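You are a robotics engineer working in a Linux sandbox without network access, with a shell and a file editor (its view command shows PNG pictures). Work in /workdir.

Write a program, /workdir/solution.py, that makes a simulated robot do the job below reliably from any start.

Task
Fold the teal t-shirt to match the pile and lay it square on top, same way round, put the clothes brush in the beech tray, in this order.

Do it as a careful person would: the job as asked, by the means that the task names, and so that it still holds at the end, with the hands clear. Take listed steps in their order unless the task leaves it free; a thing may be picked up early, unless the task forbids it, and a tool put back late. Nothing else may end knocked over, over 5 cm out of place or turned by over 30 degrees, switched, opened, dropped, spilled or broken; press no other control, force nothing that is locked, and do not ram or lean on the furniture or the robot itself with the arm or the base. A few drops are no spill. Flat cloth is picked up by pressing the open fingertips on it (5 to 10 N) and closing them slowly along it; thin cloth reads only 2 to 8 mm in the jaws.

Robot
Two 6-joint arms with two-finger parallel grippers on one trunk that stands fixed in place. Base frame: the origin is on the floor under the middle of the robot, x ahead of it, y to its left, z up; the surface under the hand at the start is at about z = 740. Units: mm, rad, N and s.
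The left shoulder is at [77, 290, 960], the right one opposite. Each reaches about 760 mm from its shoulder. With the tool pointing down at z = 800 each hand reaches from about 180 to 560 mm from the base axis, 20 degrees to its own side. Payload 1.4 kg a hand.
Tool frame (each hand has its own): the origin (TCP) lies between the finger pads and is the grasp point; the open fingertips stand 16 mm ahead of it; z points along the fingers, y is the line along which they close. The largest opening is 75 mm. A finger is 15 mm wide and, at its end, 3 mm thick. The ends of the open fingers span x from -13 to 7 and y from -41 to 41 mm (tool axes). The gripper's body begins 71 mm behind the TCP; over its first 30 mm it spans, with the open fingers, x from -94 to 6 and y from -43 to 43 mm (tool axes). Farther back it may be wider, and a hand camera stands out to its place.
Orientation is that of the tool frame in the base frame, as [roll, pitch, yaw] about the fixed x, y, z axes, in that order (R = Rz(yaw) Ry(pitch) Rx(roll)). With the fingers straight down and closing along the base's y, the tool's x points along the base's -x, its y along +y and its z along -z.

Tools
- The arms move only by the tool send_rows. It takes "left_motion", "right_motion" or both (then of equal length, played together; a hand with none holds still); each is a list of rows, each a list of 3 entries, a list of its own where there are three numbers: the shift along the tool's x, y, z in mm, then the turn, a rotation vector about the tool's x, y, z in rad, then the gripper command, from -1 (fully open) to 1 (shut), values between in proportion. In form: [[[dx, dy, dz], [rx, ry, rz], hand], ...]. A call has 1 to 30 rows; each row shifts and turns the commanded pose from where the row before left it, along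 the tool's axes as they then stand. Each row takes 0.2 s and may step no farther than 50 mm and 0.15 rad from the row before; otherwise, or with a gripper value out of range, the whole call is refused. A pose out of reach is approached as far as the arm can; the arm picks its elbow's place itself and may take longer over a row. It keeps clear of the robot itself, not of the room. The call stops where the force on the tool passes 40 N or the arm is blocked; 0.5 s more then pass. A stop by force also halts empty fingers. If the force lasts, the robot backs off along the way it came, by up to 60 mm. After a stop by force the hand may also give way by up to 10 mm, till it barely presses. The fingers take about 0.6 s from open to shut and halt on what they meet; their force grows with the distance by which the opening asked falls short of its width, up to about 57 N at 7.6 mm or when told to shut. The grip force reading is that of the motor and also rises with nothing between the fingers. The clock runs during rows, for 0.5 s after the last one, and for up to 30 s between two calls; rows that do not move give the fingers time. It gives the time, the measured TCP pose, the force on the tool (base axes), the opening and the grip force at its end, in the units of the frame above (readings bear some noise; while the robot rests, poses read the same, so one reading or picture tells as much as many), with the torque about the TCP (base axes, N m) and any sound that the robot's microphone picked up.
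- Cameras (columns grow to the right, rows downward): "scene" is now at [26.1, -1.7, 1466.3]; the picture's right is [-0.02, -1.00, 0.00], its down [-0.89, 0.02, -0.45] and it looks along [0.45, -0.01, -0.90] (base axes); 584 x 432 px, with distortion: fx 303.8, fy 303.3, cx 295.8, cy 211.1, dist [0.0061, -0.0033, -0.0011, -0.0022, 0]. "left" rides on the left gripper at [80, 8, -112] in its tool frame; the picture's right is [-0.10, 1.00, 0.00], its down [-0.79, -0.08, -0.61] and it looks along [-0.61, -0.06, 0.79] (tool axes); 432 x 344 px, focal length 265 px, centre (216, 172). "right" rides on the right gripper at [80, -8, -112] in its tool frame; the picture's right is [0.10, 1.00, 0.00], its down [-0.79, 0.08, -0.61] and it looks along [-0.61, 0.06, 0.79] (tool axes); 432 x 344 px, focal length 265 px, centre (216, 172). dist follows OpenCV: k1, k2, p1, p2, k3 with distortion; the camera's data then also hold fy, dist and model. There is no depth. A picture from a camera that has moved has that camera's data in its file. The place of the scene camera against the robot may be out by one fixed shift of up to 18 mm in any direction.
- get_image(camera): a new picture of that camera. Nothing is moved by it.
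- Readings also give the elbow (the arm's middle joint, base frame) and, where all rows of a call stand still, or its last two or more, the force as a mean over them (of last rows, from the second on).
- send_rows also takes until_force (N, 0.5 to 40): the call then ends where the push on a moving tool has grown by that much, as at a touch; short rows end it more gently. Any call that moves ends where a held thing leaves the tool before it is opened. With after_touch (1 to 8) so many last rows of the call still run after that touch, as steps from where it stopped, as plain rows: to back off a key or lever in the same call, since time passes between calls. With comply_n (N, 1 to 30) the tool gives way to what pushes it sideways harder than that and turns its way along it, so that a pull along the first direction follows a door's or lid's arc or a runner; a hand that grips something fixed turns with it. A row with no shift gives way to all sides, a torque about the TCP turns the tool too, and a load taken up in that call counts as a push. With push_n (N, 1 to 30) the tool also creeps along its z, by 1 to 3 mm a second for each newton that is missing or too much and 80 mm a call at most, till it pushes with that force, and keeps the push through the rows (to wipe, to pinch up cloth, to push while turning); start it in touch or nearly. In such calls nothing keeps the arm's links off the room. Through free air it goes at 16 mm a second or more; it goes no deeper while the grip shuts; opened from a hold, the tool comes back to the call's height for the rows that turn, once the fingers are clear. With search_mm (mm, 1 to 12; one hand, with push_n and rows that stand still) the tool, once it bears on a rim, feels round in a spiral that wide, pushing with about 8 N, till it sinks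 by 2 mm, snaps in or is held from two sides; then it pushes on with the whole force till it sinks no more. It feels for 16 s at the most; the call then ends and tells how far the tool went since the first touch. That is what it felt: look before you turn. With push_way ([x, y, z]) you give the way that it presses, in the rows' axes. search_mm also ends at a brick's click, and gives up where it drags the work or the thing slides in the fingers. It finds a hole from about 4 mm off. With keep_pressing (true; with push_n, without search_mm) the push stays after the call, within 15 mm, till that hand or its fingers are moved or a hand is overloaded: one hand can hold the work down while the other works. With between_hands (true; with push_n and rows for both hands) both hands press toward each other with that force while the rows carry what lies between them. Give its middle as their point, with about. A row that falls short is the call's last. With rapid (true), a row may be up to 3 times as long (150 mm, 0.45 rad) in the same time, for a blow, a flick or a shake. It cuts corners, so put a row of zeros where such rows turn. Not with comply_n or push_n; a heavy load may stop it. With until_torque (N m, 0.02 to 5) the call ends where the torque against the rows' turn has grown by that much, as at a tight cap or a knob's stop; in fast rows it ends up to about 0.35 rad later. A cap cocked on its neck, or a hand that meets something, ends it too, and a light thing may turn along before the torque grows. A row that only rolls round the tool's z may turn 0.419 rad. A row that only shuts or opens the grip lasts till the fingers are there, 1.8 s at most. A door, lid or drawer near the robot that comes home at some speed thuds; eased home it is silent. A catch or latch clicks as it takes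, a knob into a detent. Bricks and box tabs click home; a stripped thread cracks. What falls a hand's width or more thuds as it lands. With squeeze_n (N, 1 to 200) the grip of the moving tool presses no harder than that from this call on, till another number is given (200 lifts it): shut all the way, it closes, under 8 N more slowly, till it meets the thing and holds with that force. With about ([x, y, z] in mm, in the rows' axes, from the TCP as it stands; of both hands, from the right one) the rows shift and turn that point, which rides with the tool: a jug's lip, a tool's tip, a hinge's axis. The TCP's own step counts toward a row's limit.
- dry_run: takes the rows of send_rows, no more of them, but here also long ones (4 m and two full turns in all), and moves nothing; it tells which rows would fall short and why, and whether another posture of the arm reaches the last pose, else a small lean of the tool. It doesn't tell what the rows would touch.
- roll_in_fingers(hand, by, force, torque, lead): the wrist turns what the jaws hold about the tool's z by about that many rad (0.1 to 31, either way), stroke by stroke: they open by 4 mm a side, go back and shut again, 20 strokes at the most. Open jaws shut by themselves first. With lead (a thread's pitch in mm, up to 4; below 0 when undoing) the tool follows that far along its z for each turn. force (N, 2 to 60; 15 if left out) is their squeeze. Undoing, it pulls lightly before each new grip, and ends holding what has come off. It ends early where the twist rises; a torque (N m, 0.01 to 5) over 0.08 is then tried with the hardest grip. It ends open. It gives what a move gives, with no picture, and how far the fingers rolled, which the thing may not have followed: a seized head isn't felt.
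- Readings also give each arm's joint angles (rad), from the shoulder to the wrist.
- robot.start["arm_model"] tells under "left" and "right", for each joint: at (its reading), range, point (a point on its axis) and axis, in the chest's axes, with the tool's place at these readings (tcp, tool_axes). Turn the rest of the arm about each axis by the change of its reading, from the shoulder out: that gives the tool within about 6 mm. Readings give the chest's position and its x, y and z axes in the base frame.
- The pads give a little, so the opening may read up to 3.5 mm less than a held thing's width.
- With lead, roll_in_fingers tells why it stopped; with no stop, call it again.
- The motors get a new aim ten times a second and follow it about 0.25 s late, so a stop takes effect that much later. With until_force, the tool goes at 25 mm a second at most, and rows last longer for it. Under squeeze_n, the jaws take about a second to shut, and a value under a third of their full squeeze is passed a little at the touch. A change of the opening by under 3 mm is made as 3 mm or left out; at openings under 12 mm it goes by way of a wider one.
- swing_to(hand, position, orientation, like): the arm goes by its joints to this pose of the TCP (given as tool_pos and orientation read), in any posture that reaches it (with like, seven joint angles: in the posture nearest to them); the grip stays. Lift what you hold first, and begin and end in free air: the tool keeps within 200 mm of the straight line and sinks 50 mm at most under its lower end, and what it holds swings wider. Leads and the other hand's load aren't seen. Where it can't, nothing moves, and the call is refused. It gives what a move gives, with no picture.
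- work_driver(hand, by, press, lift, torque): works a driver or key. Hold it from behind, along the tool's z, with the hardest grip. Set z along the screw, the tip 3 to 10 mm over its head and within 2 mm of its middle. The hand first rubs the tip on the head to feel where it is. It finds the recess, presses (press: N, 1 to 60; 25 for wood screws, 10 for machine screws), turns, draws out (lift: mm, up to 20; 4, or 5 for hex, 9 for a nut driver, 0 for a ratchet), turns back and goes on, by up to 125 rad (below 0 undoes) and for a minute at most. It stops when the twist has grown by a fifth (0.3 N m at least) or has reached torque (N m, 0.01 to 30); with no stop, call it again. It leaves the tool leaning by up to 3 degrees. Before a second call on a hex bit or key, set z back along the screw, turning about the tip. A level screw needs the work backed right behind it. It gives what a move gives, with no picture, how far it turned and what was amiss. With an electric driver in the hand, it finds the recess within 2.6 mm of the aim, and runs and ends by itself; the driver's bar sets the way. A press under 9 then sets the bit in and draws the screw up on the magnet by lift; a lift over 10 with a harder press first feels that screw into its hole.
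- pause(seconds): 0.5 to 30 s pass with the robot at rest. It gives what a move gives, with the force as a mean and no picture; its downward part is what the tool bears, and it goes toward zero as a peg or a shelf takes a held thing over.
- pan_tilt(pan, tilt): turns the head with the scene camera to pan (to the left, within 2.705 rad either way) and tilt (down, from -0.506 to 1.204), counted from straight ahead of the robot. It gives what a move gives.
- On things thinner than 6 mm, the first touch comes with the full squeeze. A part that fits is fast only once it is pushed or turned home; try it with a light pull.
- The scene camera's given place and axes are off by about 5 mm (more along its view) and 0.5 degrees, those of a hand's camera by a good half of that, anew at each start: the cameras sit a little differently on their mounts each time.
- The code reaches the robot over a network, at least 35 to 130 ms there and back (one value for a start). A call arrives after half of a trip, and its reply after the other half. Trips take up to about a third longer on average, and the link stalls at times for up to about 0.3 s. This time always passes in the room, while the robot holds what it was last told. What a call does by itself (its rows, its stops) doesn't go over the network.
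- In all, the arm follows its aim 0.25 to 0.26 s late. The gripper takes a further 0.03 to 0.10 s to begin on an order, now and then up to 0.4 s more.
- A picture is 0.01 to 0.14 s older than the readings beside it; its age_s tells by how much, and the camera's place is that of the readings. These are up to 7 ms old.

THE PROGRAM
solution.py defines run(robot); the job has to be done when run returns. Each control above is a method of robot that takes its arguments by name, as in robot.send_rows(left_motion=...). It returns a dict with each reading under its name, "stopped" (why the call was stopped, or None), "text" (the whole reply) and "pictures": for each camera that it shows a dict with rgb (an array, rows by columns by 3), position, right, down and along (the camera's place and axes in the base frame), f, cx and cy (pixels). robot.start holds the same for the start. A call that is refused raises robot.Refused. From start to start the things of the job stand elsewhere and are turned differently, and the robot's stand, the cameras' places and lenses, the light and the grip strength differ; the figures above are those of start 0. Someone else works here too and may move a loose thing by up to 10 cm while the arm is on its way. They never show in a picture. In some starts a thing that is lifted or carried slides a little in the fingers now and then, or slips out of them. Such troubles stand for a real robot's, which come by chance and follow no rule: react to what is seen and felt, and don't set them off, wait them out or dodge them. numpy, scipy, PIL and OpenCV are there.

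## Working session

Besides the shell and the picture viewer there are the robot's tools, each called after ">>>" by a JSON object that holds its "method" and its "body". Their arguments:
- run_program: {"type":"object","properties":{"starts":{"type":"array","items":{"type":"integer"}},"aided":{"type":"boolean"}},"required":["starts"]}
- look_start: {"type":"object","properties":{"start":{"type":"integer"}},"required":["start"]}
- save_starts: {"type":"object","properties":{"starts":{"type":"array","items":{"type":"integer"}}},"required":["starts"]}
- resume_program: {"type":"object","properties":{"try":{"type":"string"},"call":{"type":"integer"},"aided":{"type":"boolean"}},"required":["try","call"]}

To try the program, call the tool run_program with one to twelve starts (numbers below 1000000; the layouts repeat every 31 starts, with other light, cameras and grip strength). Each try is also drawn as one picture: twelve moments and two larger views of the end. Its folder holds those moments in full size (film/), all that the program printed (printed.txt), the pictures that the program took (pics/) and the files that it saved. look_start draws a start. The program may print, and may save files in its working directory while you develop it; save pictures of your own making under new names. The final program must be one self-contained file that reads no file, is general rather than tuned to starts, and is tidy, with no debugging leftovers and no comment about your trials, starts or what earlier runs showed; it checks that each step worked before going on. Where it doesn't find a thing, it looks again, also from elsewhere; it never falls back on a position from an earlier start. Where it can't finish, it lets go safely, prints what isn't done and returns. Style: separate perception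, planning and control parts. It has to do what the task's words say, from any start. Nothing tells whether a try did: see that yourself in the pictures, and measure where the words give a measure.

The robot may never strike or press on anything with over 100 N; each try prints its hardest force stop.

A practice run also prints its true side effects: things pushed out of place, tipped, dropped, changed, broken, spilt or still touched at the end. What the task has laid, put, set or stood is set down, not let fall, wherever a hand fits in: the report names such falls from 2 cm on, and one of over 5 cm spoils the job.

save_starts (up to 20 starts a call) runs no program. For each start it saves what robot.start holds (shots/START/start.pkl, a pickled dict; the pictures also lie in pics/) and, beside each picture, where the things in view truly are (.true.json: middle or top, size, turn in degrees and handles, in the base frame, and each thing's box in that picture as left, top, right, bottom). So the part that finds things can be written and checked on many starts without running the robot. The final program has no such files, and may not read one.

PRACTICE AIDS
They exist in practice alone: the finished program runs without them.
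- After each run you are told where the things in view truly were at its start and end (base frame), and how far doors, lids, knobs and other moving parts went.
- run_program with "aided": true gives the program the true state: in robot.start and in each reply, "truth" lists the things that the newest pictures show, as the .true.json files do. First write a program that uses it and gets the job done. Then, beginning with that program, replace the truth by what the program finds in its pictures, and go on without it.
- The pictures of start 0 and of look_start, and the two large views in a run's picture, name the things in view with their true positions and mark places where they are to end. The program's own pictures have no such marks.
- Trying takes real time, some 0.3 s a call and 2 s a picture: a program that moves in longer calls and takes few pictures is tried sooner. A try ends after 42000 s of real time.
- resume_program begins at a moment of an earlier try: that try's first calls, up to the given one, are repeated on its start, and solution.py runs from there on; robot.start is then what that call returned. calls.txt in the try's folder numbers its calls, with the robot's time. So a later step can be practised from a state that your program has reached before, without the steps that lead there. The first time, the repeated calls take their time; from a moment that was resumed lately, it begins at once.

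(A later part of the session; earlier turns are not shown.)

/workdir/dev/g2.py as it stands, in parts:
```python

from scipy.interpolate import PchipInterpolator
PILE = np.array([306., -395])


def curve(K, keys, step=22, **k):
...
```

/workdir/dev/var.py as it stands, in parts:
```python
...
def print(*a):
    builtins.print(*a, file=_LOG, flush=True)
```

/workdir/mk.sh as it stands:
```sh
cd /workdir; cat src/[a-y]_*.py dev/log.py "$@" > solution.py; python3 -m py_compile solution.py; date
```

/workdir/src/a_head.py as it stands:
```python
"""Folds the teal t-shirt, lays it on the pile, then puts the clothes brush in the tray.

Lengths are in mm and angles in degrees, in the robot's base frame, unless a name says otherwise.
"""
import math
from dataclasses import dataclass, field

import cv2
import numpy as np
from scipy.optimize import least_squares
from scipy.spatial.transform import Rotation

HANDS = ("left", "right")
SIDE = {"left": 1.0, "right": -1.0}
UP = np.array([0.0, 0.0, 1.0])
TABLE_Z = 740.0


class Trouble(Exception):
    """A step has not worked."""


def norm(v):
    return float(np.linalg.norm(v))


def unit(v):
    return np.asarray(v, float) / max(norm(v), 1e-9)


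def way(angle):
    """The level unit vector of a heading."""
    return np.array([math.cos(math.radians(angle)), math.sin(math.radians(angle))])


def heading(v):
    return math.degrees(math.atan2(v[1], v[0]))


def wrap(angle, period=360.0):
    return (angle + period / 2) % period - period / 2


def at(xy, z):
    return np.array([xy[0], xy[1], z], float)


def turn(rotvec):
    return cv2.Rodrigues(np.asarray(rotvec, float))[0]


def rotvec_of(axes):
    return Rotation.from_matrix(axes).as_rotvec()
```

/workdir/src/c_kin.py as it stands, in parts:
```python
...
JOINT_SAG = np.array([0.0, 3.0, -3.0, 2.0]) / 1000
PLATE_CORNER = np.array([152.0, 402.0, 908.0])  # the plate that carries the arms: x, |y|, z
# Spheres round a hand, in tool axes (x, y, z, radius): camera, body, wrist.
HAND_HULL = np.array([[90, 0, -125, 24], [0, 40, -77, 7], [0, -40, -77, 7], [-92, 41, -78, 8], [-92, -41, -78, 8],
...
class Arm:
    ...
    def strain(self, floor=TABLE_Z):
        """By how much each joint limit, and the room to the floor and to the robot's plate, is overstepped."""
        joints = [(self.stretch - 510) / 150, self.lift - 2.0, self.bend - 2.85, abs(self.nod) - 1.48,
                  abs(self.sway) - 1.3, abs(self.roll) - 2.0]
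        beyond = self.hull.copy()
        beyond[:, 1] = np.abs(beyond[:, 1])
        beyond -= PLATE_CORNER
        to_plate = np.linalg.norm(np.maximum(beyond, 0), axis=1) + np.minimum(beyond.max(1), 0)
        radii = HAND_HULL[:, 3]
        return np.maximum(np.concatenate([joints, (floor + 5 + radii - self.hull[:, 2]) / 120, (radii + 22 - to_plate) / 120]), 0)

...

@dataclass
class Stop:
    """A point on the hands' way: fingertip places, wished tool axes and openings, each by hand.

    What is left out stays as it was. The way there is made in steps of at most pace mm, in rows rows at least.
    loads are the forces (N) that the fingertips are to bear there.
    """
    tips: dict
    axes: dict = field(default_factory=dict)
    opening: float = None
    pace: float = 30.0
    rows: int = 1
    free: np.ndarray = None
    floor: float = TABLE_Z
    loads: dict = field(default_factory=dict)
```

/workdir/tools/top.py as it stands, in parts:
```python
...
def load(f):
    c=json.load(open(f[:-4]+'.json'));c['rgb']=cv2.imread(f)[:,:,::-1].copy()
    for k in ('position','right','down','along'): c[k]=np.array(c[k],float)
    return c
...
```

View /workdir/v/a.png

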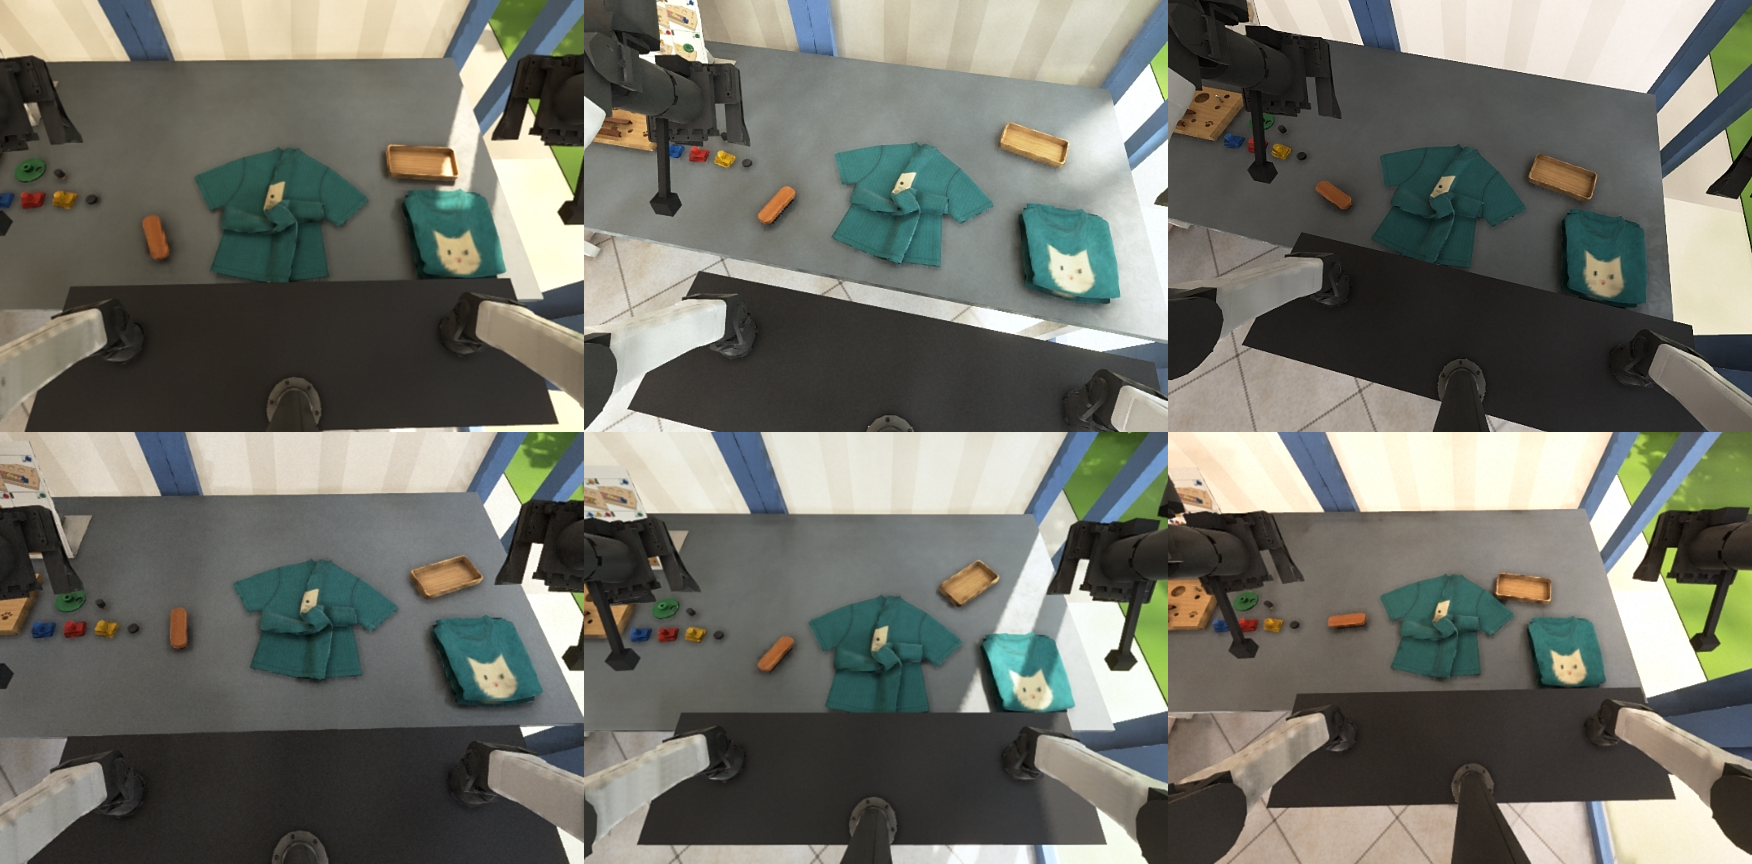

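```bash
cd /workdir && cat > src/b_see.py <<'EOF'


# ---------------------------------------------------------------------------------------------
# Perception
# ---------------------------------------------------------------------------------------------

class Camera:
    """The place, axes and lens with which a picture was taken."""

    def __init__(self, picture, fix=np.zeros(6)):
        self.rgb = np.asarray(picture["rgb"], np.float32)
        self.eye = np.array(picture["position"], float) + fix[:3]
        self.axes = turn(fix[3:]) @ np.array([picture["right"], picture["down"], picture["along"]], float).T
        self.focal = np.array([picture["f"], picture.get("fy", picture["f"])])
        self.centre = np.array([picture["cx"], picture["cy"]])
        self.dist = picture.get("dist", [0.0] * 5)

    def pixels(self, points):
        local = (points - self.eye) @ self.axes
        x, y = (np.clip(local[..., i] / np.maximum(local[..., 2], 1.0), -2, 2) for i in (0, 1))
        k1, k2, p1, p2, k3 = self.dist
        r = x * x + y * y
        swell = 1 + r * (k1 + r * (k2 + r * k3))
        bent = [x * swell + 2 * p1 * x * y + p2 * (r + 2 * x * x), y * swell + 2 * p2 * x * y + p1 * (r + 2 * y * y)]
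        return np.stack(bent, -1) * self.focal + self.centre

    def colours(self, points):
        """The colours seen toward a two-dimensional array of points; NaN outside the picture."""
        return cv2.remap(self.rgb, self.pixels(points).astype(np.float32), None, cv2.INTER_LINEAR, borderValue=(math.nan,) * 3)


def aim_scene_camera(picture):
    """The shift and turn of the scene camera that bring the robot's dark plate to where the picture shows it."""
    camera = Camera(picture)
    front, side, top = PLATE_CORNER
    edge = [(front, y, 1, 0) for y in np.arange(20 - side, side - 19, 10)]
    edge += [(x, s * side, 0, s) for x in np.arange(-60, front - 9, 5) for s in (-1, 1)]
    points, outward = np.array([at(e[:2], top) for e in edge]), np.array([at(e[2:], 0) for e in edge])
    steps = np.arange(-45, 45.1, 0.5)
    grey = camera.colours(points[:, None] + steps[:, None] * outward[:, None]).mean(2)
    plate = np.nanmedian(grey[:, :16])
    found = []
    for i, line in enumerate(grey):
        inside = line[:16].mean()
        k = int(np.argmax(line > 1.3 * inside + 6))
        if 16 < k < len(steps) - 16 and 0.6 * plate < line[:k - 8].min() and line[:k - 8].max() < 1.6 * plate:
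            rise = np.maximum.accumulate(line[k - 10:k + 16])
            found.append((i, np.interp((inside + rise[-1]) / 2, rise, steps[k - 10:k + 16])))
    found = np.array([f for f in found if np.isfinite(f[1])])
    if len(found) < 20:
        return np.zeros(6)
    points, outward = points[found[:, 0].astype(int)], outward[found[:, 0].astype(int)]
    rays = points + found[:, 1:] * outward - camera.eye
    doubt = np.array([10.0, 10.0, 10.0, 0.006, 0.006, 0.006])

    def misfit(fix):
        eye, turned = camera.eye + fix[:3], rays @ turn(fix[3:]).T
        hits = eye + turned * (top - eye[2]) / turned[:, 2:]
        return np.concatenate([((hits - points) * outward).sum(1) / 1.5, fix / doubt])

    return least_squares(misfit, np.zeros(6), x_scale=doubt, loss="soft_l1").x


class View:
    """A picture redrawn as a part of the table seen from straight above, with masks of what lies there."""

    def __init__(self, camera, low=(120.0, -720.0), high=(900.0, 760.0), step=1.5):
        self.eye, self.low, self.step = camera.eye, np.array(low, float), step
        y, x = np.mgrid[low[1]:high[1]:step, low[0]:high[0]:step]
        self.grid = np.stack([x, y], -1)
        rgb = camera.colours(np.stack([x, y, np.full_like(x, CLOTH_Z)], -1))
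        self.seen = np.isfinite(rgb[..., 0])
        if self.eye[0] < PLATE_CORNER[0] and self.eye[2] > PLATE_CORNER[2] + 100:
            over = self.lifted(self.grid, PLATE_CORNER[2])
            self.seen &= (over[..., 0] > PLATE_CORNER[0] + 2) | (np.abs(over[..., 1]) > PLATE_CORNER[1] + 2)
        rgb = cv2.GaussianBlur(np.nan_to_num(rgb, nan=100.0), (0, 0), 1.0) + 6
        greyish = self.seen & (rgb.min(2) > 0.75 * rgb.max(2)) & (rgb.max(2) < 235)
        if greyish.any():
            cast = np.median(rgb[greyish], axis=0)
            rgb = rgb * cast.mean() / cast
        red, green, blue = np.moveaxis(rgb, -1, 0)
        self.brightness = rgb.mean(2)
        self.vivid = 1 - rgb.min(2) / rgb.max(2)
        self.redness = (red - green) / np.maximum(red - blue, 1)
        self.teal = self.seen & (green > 1.45 * red) & (blue > 0.76 * green) & (blue < 1.3 * green)
        self.warm = self.seen & (red > 1.3 * blue) & (red > green) & (green > blue)

    def lifted(self, points, z):
        """Where things that seem to lie at these places of the table are, if they are at height z."""
        return self.eye[:2] + (points - self.eye[:2]) * (self.eye[2] - z) / (self.eye[2] - CLOTH_Z)

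    def dropped(self, points, z):
        """Where on the table points at height z seem to lie."""
        return self.eye[:2] + (points - self.eye[:2]) * (self.eye[2] - CLOTH_Z) / (self.eye[2] - z)

    def sample(self, layer, points):
        cells = np.round((np.asarray(points) - self.low) / self.step).astype(int)
        return layer[np.clip(cells[..., 1], 0, layer.shape[0] - 1), np.clip(cells[..., 0], 0, layer.shape[1] - 1)]

    def outlines(self, mask, least_area, neck=6.0):
        """The outlines of a mask's patches, largest first, with links narrower than neck cut."""
        size = 2 * round(neck / self.step / 2) + 1
        mask = cv2.morphologyEx(mask.astype(np.uint8), cv2.MORPH_CLOSE, np.ones((3, 3), np.uint8))
        cv2.drawContours(mask, cv2.findContours(mask, cv2.RETR_EXTERNAL, cv2.CHAIN_APPROX_NONE)[0], -1, 1, cv2.FILLED)
        mask = cv2.morphologyEx(mask, cv2.MORPH_OPEN, cv2.getStructuringElement(cv2.MORPH_ELLIPSE, (size, size)))
        found = [self.low + self.step * c[:, 0] for c in cv2.findContours(mask, cv2.RETR_EXTERNAL, cv2.CHAIN_APPROX_NONE)[0]]
        return sorted((o for o in found if area(o) > least_area), key=area, reverse=True)

    def true_edge(self, outline):
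        """The part of an outline that is not merely the edge of what the camera sees."""
        inner = cv2.erode(self.seen.astype(np.uint8), np.ones((7, 7), np.uint8), borderValue=0)
        return outline[self.sample(inner, outline) > 0]


def area(outline):
    return cv2.contourArea(outline.astype(np.float32))


def bounding_box(outline):
    """The smallest box round an outline, headed along its longer side."""
    middle, (a, b), angle = cv2.minAreaRect(outline.astype(np.float32))
    return Box(np.array(middle), wrap(angle + 90 * (b > a), 180), (max(a, b), min(a, b), 0.0))


def beyond(points, corners):
    """How far each point lies outside the convex hull of the corners; below zero inside it."""
    planes = ConvexHull(corners).equations
    return (points @ planes[:, :2].T + planes[:, 2]).max(-1)


def fit_box(view, outline, guess, foot=0.0):
    """Moves a box of known size till its silhouette, from the height foot up, lies on an outline.

    Also gives the share of the silhouette that the outline bears out.
    """
    points = view.true_edge(outline)[::2]

    def silhouette(pose):
        corners = guess.at(pose[:2], pose[2]).corners()
        return np.vstack([view.dropped(corners, TABLE_Z + z) for z in (foot, guess.size[2])])

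    pose = np.array([*guess.middle, guess.heading])
    for slack in (15.0, 6.0, 3.0):
        near = points[np.abs(beyond(points, silhouette(pose))) < 4 * slack]
        if len(near) < 12:
            return guess, 0.0
        pose = least_squares(lambda p: beyond(near, silhouette(p)), pose, loss="cauchy", f_scale=slack).x
    borne = (np.abs(beyond(points, silhouette(pose))) < 9).sum() * 2.2 * view.step
    return guess.at(pose[:2], pose[2]), borne / ConvexHull(silhouette(pose)).area
EOF
python3 - <<'EOF'
s=open('/workdir/src/a_head.py').read()
s=s.replace("from dataclasses import dataclass, field","from dataclasses import dataclass, field, replace")
s=s.replace("from scipy.optimize import least_squares\n","from scipy.interpolate import PchipInterpolator\nfrom scipy.optimize import least_squares\nfrom scipy.spatial import ConvexHull\n")
s=s.replace("TABLE_Z = 740.0\n","""TABLE_Z = 740.0
CLOTH_Z = TABLE_Z + 3
PLATE_CORNER = np.array([150.0, 400.0, 908.0])  # the plate that carries the arms: x, |y|, z
PILE_SIZE = (240.0, 210.0, 37.0)  # length, width, height
TRAY_SIZE = (190.0, 100.0, 25.0)
BRUSH_SIZE = (120.0, 40.0, 32.0)
""")
s+='''

@dataclass
class Box:
    """A thing on the table. Its own axes run along its heading (on clothes, toward the collar) and to the left of it."""
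    middle: np.ndarray
    heading: float
    size: tuple

    def at(self, middle, heading):
        return Box(np.array(middle, float), float(heading), self.size)

    def axes(self):
        return np.array([way(self.heading), way(self.heading + 90)])

    def point(self, ahead, left):
        return self.middle + np.array([ahead, left]) @ self.axes()

    def local(self, points):
        return (points - self.middle) @ self.axes().T

    def corners(self, margin=0.0):
        a, b = np.array(self.size[:2]) / 2 + margin
        return np.array([self.point(a, b), self.point(-a, b), self.point(-a, -b), self.point(a, -b)])
'''
open('/workdir/src/a_head.py','w').write(s)
s=open('/workdir/src/c_kin.py').read()
s=s.replace("PLATE_CORNER = np.array([152.0, 402.0, 908.0])  # the plate that carries the arms: x, |y|, z\n","")
s=s.replace("radii + 22 - to_plate","radii + 24 - to_plate").replace("beyond","outside")
open('/workdir/src/c_kin.py','w').write(s)
EOF
cat > tools/data.py <<'EOF'
import sys,json,glob,numpy as np
sys.path[:0]=['/workdir','/workdir/tools']
from top import load
np.set_printoptions(precision=1,suppress=True,linewidth=200)
TRAY={4:(633,-328,-79),8:(689,-242,-93),14:(708,-222,-109),16:(624,-452,-72),9:(609,-296,-89),18:(610,-385,-95),19:(623,-361,-62)}
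def truth(k):
    T=[]
    for f in glob.glob(f'/workdir/shots/{k}/pics/*.true.json'):
        U=json.load(open(f));T+=U if isinstance(U,list) else U['things']
    D={t['name']+('2' if t['name'][:4]=='fold' and t['centre'][2]<760 else ''):t for t in T}
    D['tray']=TRAY.get(k) or (*D['tee tray']['top'][:2],D['tee tray']['yaw'])
    return D
def scene(k): return load(sorted(glob.glob(f'/workdir/runs/03[12]_start{k}/pics/*scene.png'))[1])
EOF
cat > /tmp/p.py <<'EOF'
import sys; sys.path.insert(0,'/workdir/tools')
from data import *
from solution import *
for cal in (0,1):
  R=[]
  for k in range(20):
    p=scene(k);T=truth(k);fix=aim_scene_camera(p)*cal
    v=View(Camera(p,fix));O=v.outlines(v.teal,20000,20);W=v.outlines(v.warm,2500)
    near=lambda O,c:min(O,key=lambda o:norm(o.mean(0)-c[:2]))
    t,t2,b,tr=T['folded teal t-shirt'],T['folded teal t-shirt2'],T['clothes brush'],T['tray']
    r=[]
    for o,g,foot in [(O,Box((np.array(t['centre'][:2])+t2['centre'][:2])/2,t['yaw']+89,PILE_SIZE),3),(W,Box(np.array(tr[:2]),tr[2],TRAY_SIZE),3),(W,Box(np.array(b['centre'][:2]),b['yaw']+90,BRUSH_SIZE),18)]:
        f,q=fit_box(v,near(o,g.middle),g,foot);r+=[*(f.middle-g.middle),f.heading-g.heading]
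    s=O[0];oc=np.array(T['teal t-shirt']['own_corners'])[:,:2]
    r+=[*(s[np.argmax(s@way(70))]-oc[3]),*(s[np.argmax(s@way(142))]-oc[0])]
    R.append(r)
    if cal: print(k,np.array(r).round().astype(int),fix[:3].round(),(fix[3:]*1000).round())
  print('mean',np.mean(R,0));print('std ',np.std(R,0))
EOF
sh mk.sh >/dev/null; python3 /tmp/p.py
```

```text
mean [-10.3  -2.9  -2.5   5.2  -2.5   0.    3.    2.4   0.4  -2.1   0.8   2.1  -9.8]
std  [11.1 13.8  2.5 10.7 12.9  0.5 10.  11.9  0.9  9.6 12.2  9.9 11.6]
0 [-15   2  -2   1   1   0  -1   2   1  -6   0  -1 -10] [-10.  -1.  -5.] [-2. -3.  3.]
1 [-16  -2  -3   0   0   0   0   1   0  -7   0  -1 -10] [-16.  -2.   8.] [3. 4. 1.]
2 [-16   3  -3  -1   2   0  -1   3   0  -8   2   0 -10] [-8. -4.  0.] [16.  9. -3.]
3 [-17  -1  -3  -2   0   0  -3  -1   1 -10  -2  -2 -12] [ 1. 13. -7.] [ 5. -0.  2.]
4 [-22   4  -2 -10   5   0 -10  -1  -1 -19  -3  -7 -10] [ 6.  6. -3.] [-19.  17.  -1.]
5 [-19  -1  -3  -6  -1   0  -7  -2   1 -14  -2  -4 -12] [12. -6.  3.] [-2.  1. -4.]
6 [-12   4  -4   3   1   0  -1   4   0  -6   4  -2  -8] [-15. -18.   2.] [-6. -1. -1.]
7 [-22   8  -3 -10   3   1   1   4  -3  -7   0  -3 -12] [ 11. -14.  -2.] [39. 12. 11.]
8 [-31   8  -3 -34   9   0 -18  -7   0 -27 -10 -12 -11] [43.  0. -0.] [-9. 51.  5.]
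9 [-13 -16  -3   6  -9   1  -1  -2   1  -7  -2  -1 -12] [-10.  -2.   4.] [-9.  7. -3.]
10 [-20  -1  -3  -8   0   0  -7  -1   1 -14  -3  -6 -12] [19. -1. -3.] [-4. 18. 10.]
11 [-12   1  -3   4   0   1  -3   0   1 -10   0  -1 -10] [-14.  -3.  -2.] [-12.  -2.   8.]
12 [-27   8  -2 -18   9  -1 -13  -3   0 -22  -2  -9 -12] [18.  0. -4.] [ -6.  25. -12.]
13 [ -5 -29   2  10 -22   0   0  -4  -1  -2  -7  -3 -18] [ 3.  1. 15.] [-2.  3.  8.]
14 [-28  -1  -3 -28   5   0 -13  -5   1 -28  -8 -12 -14] [28.  9. -2.] [-1. 38. -2.]
15 [ -8 -23  -1  15 -20  -1   1  -1   2  -2  -3  -2 -14] [ 0. -5.  9.] [-18.   3.  -6.]
16 [-18   0  -2  -1   0   0  -2   2   0  -8   3  -3 -10] [-5.  7. -1.] [-0.  8. -0.]
17 [-14   0  -3   2  -2   1  -2   0   0  -7  -2   0 -10] [-13.  -0.   2.] [2. 1. 4.]
18 [-18   5  -3  -5   2   0   1   2   0  -6   0  -1 -10] [ 2. -3. -4.] [21.  5.  5.]
19 [-17   1  -3  -1  -1   0   0   1   1  -6  -2  -1 -12] [ -6.   5. -10.] [  6.  -6. -11.]
mean [-17.3  -1.5  -2.6  -4.2  -0.8   0.1  -4.   -0.4   0.1 -10.6  -1.9  -3.6 -11.5]
std  [ 6.3  9.6  1.2 11.5  7.7  0.4  5.4  2.9  1.   7.5  3.5  3.8  2.2]
```

```bash
cd /workdir && ls && ls src dev tools runs | head -150
```

```text
__pycache__
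dev
mk.sh
pics
runs
shots
solution.py
src
start0
tools
v
dev:
ctl0.py
ctl1.py
e1.py
e10.py
e11.py
e12.py
e13.py
e14.py
e15.py
e16.py
e17.py
e18.py
e19.py
e2.py
e20.py
e21.py
e3.py
e4.py
e5.py
e6.py
e7.py
e8.py
e9.py
g1.py
g2.py
g3.py
g4.py
g5.py
jp.py
kin.py
kin2.py
log.py
steps.py
var.py

runs:
002_start1
003_start0
005_start0
005_start31
005_start62
005_start93
006_start0
006_start124
006_start155
006_start186
006_start217
006_start31
006_start62
006_start93
007_start0
007_start124
007_start155
007_start186
007_start217
007_start248
007_start279
007_start31
007_start62
007_start93
008_start0
008_start124
008_start155
008_start186
008_start217
008_start248
008_start31
008_start62
008_start93
009_start0
009_start124
009_start155
009_start31
009_start62
009_start93
010_start0
010_start124
010_start155
010_start31
010_start62
010_start93
011_start0
011_start31
012_start0
012_start31
013_start0
013_start124
013_start155
013_start31
013_start62
013_start93
014_start0
014_start124
014_start155
014_start31
014_start62
014_start93
015_start0
015_start124
015_start155
015_start186
015_start217
015_start31
015_start62
015_start93
016_start0
016_start124
016_start155
016_start31
016_start62
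016_start93
017_start0
017_start124
017_start155
017_start186
017_start217
017_start31
017_start62
017_start93
018_start0
018_start31
018_start62
018_start93
019_start0
019_start31
019_start62
020_start0
020_start124
020_start155
020_start31
020_start62
020_start93
021_start0
021_start31
021_start62
021_start93
022_start31
023_start31
024_start31
025_start0
025_start31
025_start62
025_start93
026_start0
027_start31
028_start0
028_start31
028_start62
028_start93
```

```bash
cd /workdir && cat src/a_head.py src/b_see.py && cat /tmp/p.py && cat tools/data.py
```

```text
"""Folds the teal t-shirt, lays it on the pile, then puts the clothes brush in the tray.

Lengths are in mm and angles in degrees, in the robot's base frame, unless a name says otherwise.
"""
import math
from dataclasses import dataclass, field, replace

import cv2
import numpy as np
from scipy.interpolate import PchipInterpolator
from scipy.optimize import least_squares
from scipy.spatial import ConvexHull
from scipy.spatial.transform import Rotation

HANDS = ("left", "right")
SIDE = {"left": 1.0, "right": -1.0}
UP = np.array([0.0, 0.0, 1.0])
TABLE_Z = 740.0
CLOTH_Z = TABLE_Z + 3
PLATE_CORNER = np.array([150.0, 400.0, 908.0])  # the plate that carries the arms: x, |y|, z
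PILE_SIZE = (240.0, 210.0, 37.0)  # length, width, height
TRAY_SIZE = (190.0, 100.0, 25.0)
BRUSH_SIZE = (120.0, 40.0, 32.0)


class Trouble(Exception):
    """A step has not worked."""


def norm(v):
    return float(np.linalg.norm(v))


def unit(v):
    return np.asarray(v, float) / max(norm(v), 1e-9)


def way(angle):
    """The level unit vector of a heading."""
    return np.array([math.cos(math.radians(angle)), math.sin(math.radians(angle))])


def heading(v):
    return math.degrees(math.atan2(v[1], v[0]))


def wrap(angle, period=360.0):
    return (angle + period / 2) % period - period / 2


def at(xy, z):
    return np.array([xy[0], xy[1], z], float)


def turn(rotvec):
    return cv2.Rodrigues(np.asarray(rotvec, float))[0]


def rotvec_of(axes):
    return Rotation.from_matrix(axes).as_rotvec()


@dataclass
class Box:
    """A thing on the table. Its own axes run along its heading (on clothes, toward the collar) and to the left of it."""
    middle: np.ndarray
    heading: float
    size: tuple

    def at(self, middle, heading):
        return Box(np.array(middle, float), float(heading), self.size)

    def axes(self):
        return np.array([way(self.heading), way(self.heading + 90)])

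    def point(self, ahead, left):
        return self.middle + np.array([ahead, left]) @ self.axes()

    def local(self, points):
        return (points - self.middle) @ self.axes().T

    def corners(self, margin=0.0):
        a, b = np.array(self.size[:2]) / 2 + margin
        return np.array([self.point(a, b), self.point(-a, b), self.point(-a, -b), self.point(a, -b)])


# ---------------------------------------------------------------------------------------------
# Perception
# ---------------------------------------------------------------------------------------------

class Camera:
    """The place, axes and lens with which a picture was taken."""

    def __init__(self, picture, fix=np.zeros(6)):
        self.rgb = np.asarray(picture["rgb"], np.float32)
        self.eye = np.array(picture["position"], float) + fix[:3]
        self.axes = turn(fix[3:]) @ np.array([picture["right"], picture["down"], picture["along"]], float).T
        self.focal = np.array([picture["f"], picture.get("fy", picture["f"])])
        self.centre = np.array([picture["cx"], picture["cy"]])
        self.dist = picture.get("dist", [0.0] * 5)

    def pixels(self, points):
        local = (points - self.eye) @ self.axes
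        x, y = (np.clip(local[..., i] / np.maximum(local[..., 2], 1.0), -2, 2) for i in (0, 1))
        k1, k2, p1, p2, k3 = self.dist
        r = x * x + y * y
        swell = 1 + r * (k1 + r * (k2 + r * k3))
        bent = [x * swell + 2 * p1 * x * y + p2 * (r + 2 * x * x), y * swell + 2 * p2 * x * y + p1 * (r + 2 * y * y)]
        return np.stack(bent, -1) * self.focal + self.centre

    def colours(self, points):
        """The colours seen toward a two-dimensional array of points; NaN outside the picture."""
        return cv2.remap(self.rgb, self.pixels(points).astype(np.float32), None, cv2.INTER_LINEAR, borderValue=(math.nan,) * 3)


def aim_scene_camera(picture):
    """The shift and turn of the scene camera that bring the robot's dark plate to where the picture shows it."""
    camera = Camera(picture)
    front, side, top = PLATE_CORNER
    edge = [(front, y, 1, 0) for y in np.arange(20 - side, side - 19, 10)]
    edge += [(x, s * side, 0, s) for x in np.arange(-60, front - 9, 5) for s in (-1, 1)]
    points, outward = np.array([at(e[:2], top) for e in edge]), np.array([at(e[2:], 0) for e in edge])
    steps = np.arange(-45, 45.1, 0.5)
    grey = camera.colours(points[:, None] + steps[:, None] * outward[:, None]).mean(2)
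    plate = np.nanmedian(grey[:, :16])
    found = []
    for i, line in enumerate(grey):
        inside = line[:16].mean()
        k = int(np.argmax(line > 1.3 * inside + 6))
        if 16 < k < len(steps) - 16 and 0.6 * plate < line[:k - 8].min() and line[:k - 8].max() < 1.6 * plate:
            rise = np.maximum.accumulate(line[k - 10:k + 16])
            found.append((i, np.interp((inside + rise[-1]) / 2, rise, steps[k - 10:k + 16])))
    found = np.array([f for f in found if np.isfinite(f[1])])
    if len(found) < 20:
        return np.zeros(6)
    points, outward = points[found[:, 0].astype(int)], outward[found[:, 0].astype(int)]
    rays = points + found[:, 1:] * outward - camera.eye
    doubt = np.array([10.0, 10.0, 10.0, 0.006, 0.006, 0.006])

    def misfit(fix):
        eye, turned = camera.eye + fix[:3], rays @ turn(fix[3:]).T
        hits = eye + turned * (top - eye[2]) / turned[:, 2:]
        return np.concatenate([((hits - points) * outward).sum(1) / 1.5, fix / doubt])

    return least_squares(misfit, np.zeros(6), x_scale=doubt, loss="soft_l1").x


class View:
    """A picture redrawn as a part of the table seen from straight above, with masks of what lies there."""

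    def __init__(self, camera, low=(120.0, -720.0), high=(900.0, 760.0), step=1.5):
        self.eye, self.low, self.step = camera.eye, np.array(low, float), step
        y, x = np.mgrid[low[1]:high[1]:step, low[0]:high[0]:step]
        self.grid = np.stack([x, y], -1)
        rgb = camera.colours(np.stack([x, y, np.full_like(x, CLOTH_Z)], -1))
        self.seen = np.isfinite(rgb[..., 0])
        if self.eye[0] < PLATE_CORNER[0] and self.eye[2] > PLATE_CORNER[2] + 100:
            over = self.lifted(self.grid, PLATE_CORNER[2])
            self.seen &= (over[..., 0] > PLATE_CORNER[0] + 2) | (np.abs(over[..., 1]) > PLATE_CORNER[1] + 2)
        rgb = cv2.GaussianBlur(np.nan_to_num(rgb, nan=100.0), (0, 0), 1.0) + 6
        greyish = self.seen & (rgb.min(2) > 0.75 * rgb.max(2)) & (rgb.max(2) < 235)
        if greyish.any():
            cast = np.median(rgb[greyish], axis=0)
            rgb = rgb * cast.mean() / cast
        red, green, blue = np.moveaxis(rgb, -1, 0)
        self.brightness = rgb.mean(2)
        self.vivid = 1 - rgb.min(2) / rgb.max(2)
        self.redness = (red - green) / np.maximum(red - blue, 1)
        self.teal = self.seen & (green > 1.45 * red) & (blue > 0.76 * green) & (blue < 1.3 * green)
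        self.warm = self.seen & (red > 1.3 * blue) & (red > green) & (green > blue)

    def lifted(self, points, z):
        """Where things that seem to lie at these places of the table are, if they are at height z."""
        return self.eye[:2] + (points - self.eye[:2]) * (self.eye[2] - z) / (self.eye[2] - CLOTH_Z)

    def dropped(self, points, z):
        """Where on the table points at height z seem to lie."""
        return self.eye[:2] + (points - self.eye[:2]) * (self.eye[2] - CLOTH_Z) / (self.eye[2] - z)

    def sample(self, layer, points):
        cells = np.round((np.asarray(points) - self.low) / self.step).astype(int)
        return layer[np.clip(cells[..., 1], 0, layer.shape[0] - 1), np.clip(cells[..., 0], 0, layer.shape[1] - 1)]

    def outlines(self, mask, least_area, neck=6.0):
        """The outlines of a mask's patches, largest first, with links narrower than neck cut."""
        size = 2 * round(neck / self.step / 2) + 1
        mask = cv2.morphologyEx(mask.astype(np.uint8), cv2.MORPH_CLOSE, np.ones((3, 3), np.uint8))
        cv2.drawContours(mask, cv2.findContours(mask, cv2.RETR_EXTERNAL, cv2.CHAIN_APPROX_NONE)[0], -1, 1, cv2.FILLED)
        mask = cv2.morphologyEx(mask, cv2.MORPH_OPEN, cv2.getStructuringElement(cv2.MORPH_ELLIPSE, (size, size)))
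        found = [self.low + self.step * c[:, 0] for c in cv2.findContours(mask, cv2.RETR_EXTERNAL, cv2.CHAIN_APPROX_NONE)[0]]
        return sorted((o for o in found if area(o) > least_area), key=area, reverse=True)

    def true_edge(self, outline):
        """The part of an outline that is not merely the edge of what the camera sees."""
        inner = cv2.erode(self.seen.astype(np.uint8), np.ones((7, 7), np.uint8), borderValue=0)
        return outline[self.sample(inner, outline) > 0]


def area(outline):
    return cv2.contourArea(outline.astype(np.float32))


def bounding_box(outline):
    """The smallest box round an outline, headed along its longer side."""
    middle, (a, b), angle = cv2.minAreaRect(outline.astype(np.float32))
    return Box(np.array(middle), wrap(angle + 90 * (b > a), 180), (max(a, b), min(a, b), 0.0))


def beyond(points, corners):
    """How far each point lies outside the convex hull of the corners; below zero inside it."""
    planes = ConvexHull(corners).equations
    return (points @ planes[:, :2].T + planes[:, 2]).max(-1)


def fit_box(view, outline, guess, foot=0.0):
    """Moves a box of known size till its silhouette, from the height foot up, lies on an outline.

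    Also gives the share of the silhouette that the outline bears out.
    """
    points = view.true_edge(outline)[::2]

    def silhouette(pose):
        corners = guess.at(pose[:2], pose[2]).corners()
        return np.vstack([view.dropped(corners, TABLE_Z + z) for z in (foot, guess.size[2])])

    pose = np.array([*guess.middle, guess.heading])
    for slack in (15.0, 6.0, 3.0):
        near = points[np.abs(beyond(points, silhouette(pose))) < 4 * slack]
        if len(near) < 12:
            return guess, 0.0
        pose = least_squares(lambda p: beyond(near, silhouette(p)), pose, loss="cauchy", f_scale=slack).x
    borne = (np.abs(beyond(points, silhouette(pose))) < 9).sum() * 2.2 * view.step
    return guess.at(pose[:2], pose[2]), borne / ConvexHull(silhouette(pose)).area
import sys; sys.path.insert(0,'/workdir/tools')
from data import *
from solution import *
for cal in (0,1):
  R=[]
  for k in range(20):
    p=scene(k);T=truth(k);fix=aim_scene_camera(p)*cal
    v=View(Camera(p,fix));O=v.outlines(v.teal,20000,20);W=v.outlines(v.warm,2500)
    near=lambda O,c:min(O,key=lambda o:norm(o.mean(0)-c[:2]))
    t,t2,b,tr=T['folded teal t-shirt'],T['folded teal t-shirt2'],T['clothes brush'],T['tray']
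    r=[]
    for o,g,foot in [(O,Box((np.array(t['centre'][:2])+t2['centre'][:2])/2,t['yaw']+89,PILE_SIZE),3),(W,Box(np.array(tr[:2]),tr[2],TRAY_SIZE),3),(W,Box(np.array(b['centre'][:2]),b['yaw']+90,BRUSH_SIZE),18)]:
        f,q=fit_box(v,near(o,g.middle),g,foot);r+=[*(f.middle-g.middle),f.heading-g.heading]
    s=O[0];oc=np.array(T['teal t-shirt']['own_corners'])[:,:2]
    r+=[*(s[np.argmax(s@way(70))]-oc[3]),*(s[np.argmax(s@way(142))]-oc[0])]
    R.append(r)
    if cal: print(k,np.array(r).round().astype(int),fix[:3].round(),(fix[3:]*1000).round())
  print('mean',np.mean(R,0));print('std ',np.std(R,0))
import sys,json,glob,numpy as np
sys.path[:0]=['/workdir','/workdir/tools']
from top import load
np.set_printoptions(precision=1,suppress=True,linewidth=200)
TRAY={4:(633,-328,-79),8:(689,-242,-93),14:(708,-222,-109),16:(624,-452,-72),9:(609,-296,-89),18:(610,-385,-95),19:(623,-361,-62)}
def truth(k):
    T=[]
    for f in glob.glob(f'/workdir/shots/{k}/pics/*.true.json'):
        U=json.load(open(f));T+=U if isinstance(U,list) else U['things']
    D={t['name']+('2' if t['name'][:4]=='fold' and t['centre'][2]<760 else ''):t for t in T}
    D['tray']=TRAY.get(k) or (*D['tee tray']['top'][:2],D['tee tray']['yaw'])
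    return D
def scene(k): return load(sorted(glob.glob(f'/workdir/runs/03[12]_start{k}/pics/*scene.png'))[1])
```

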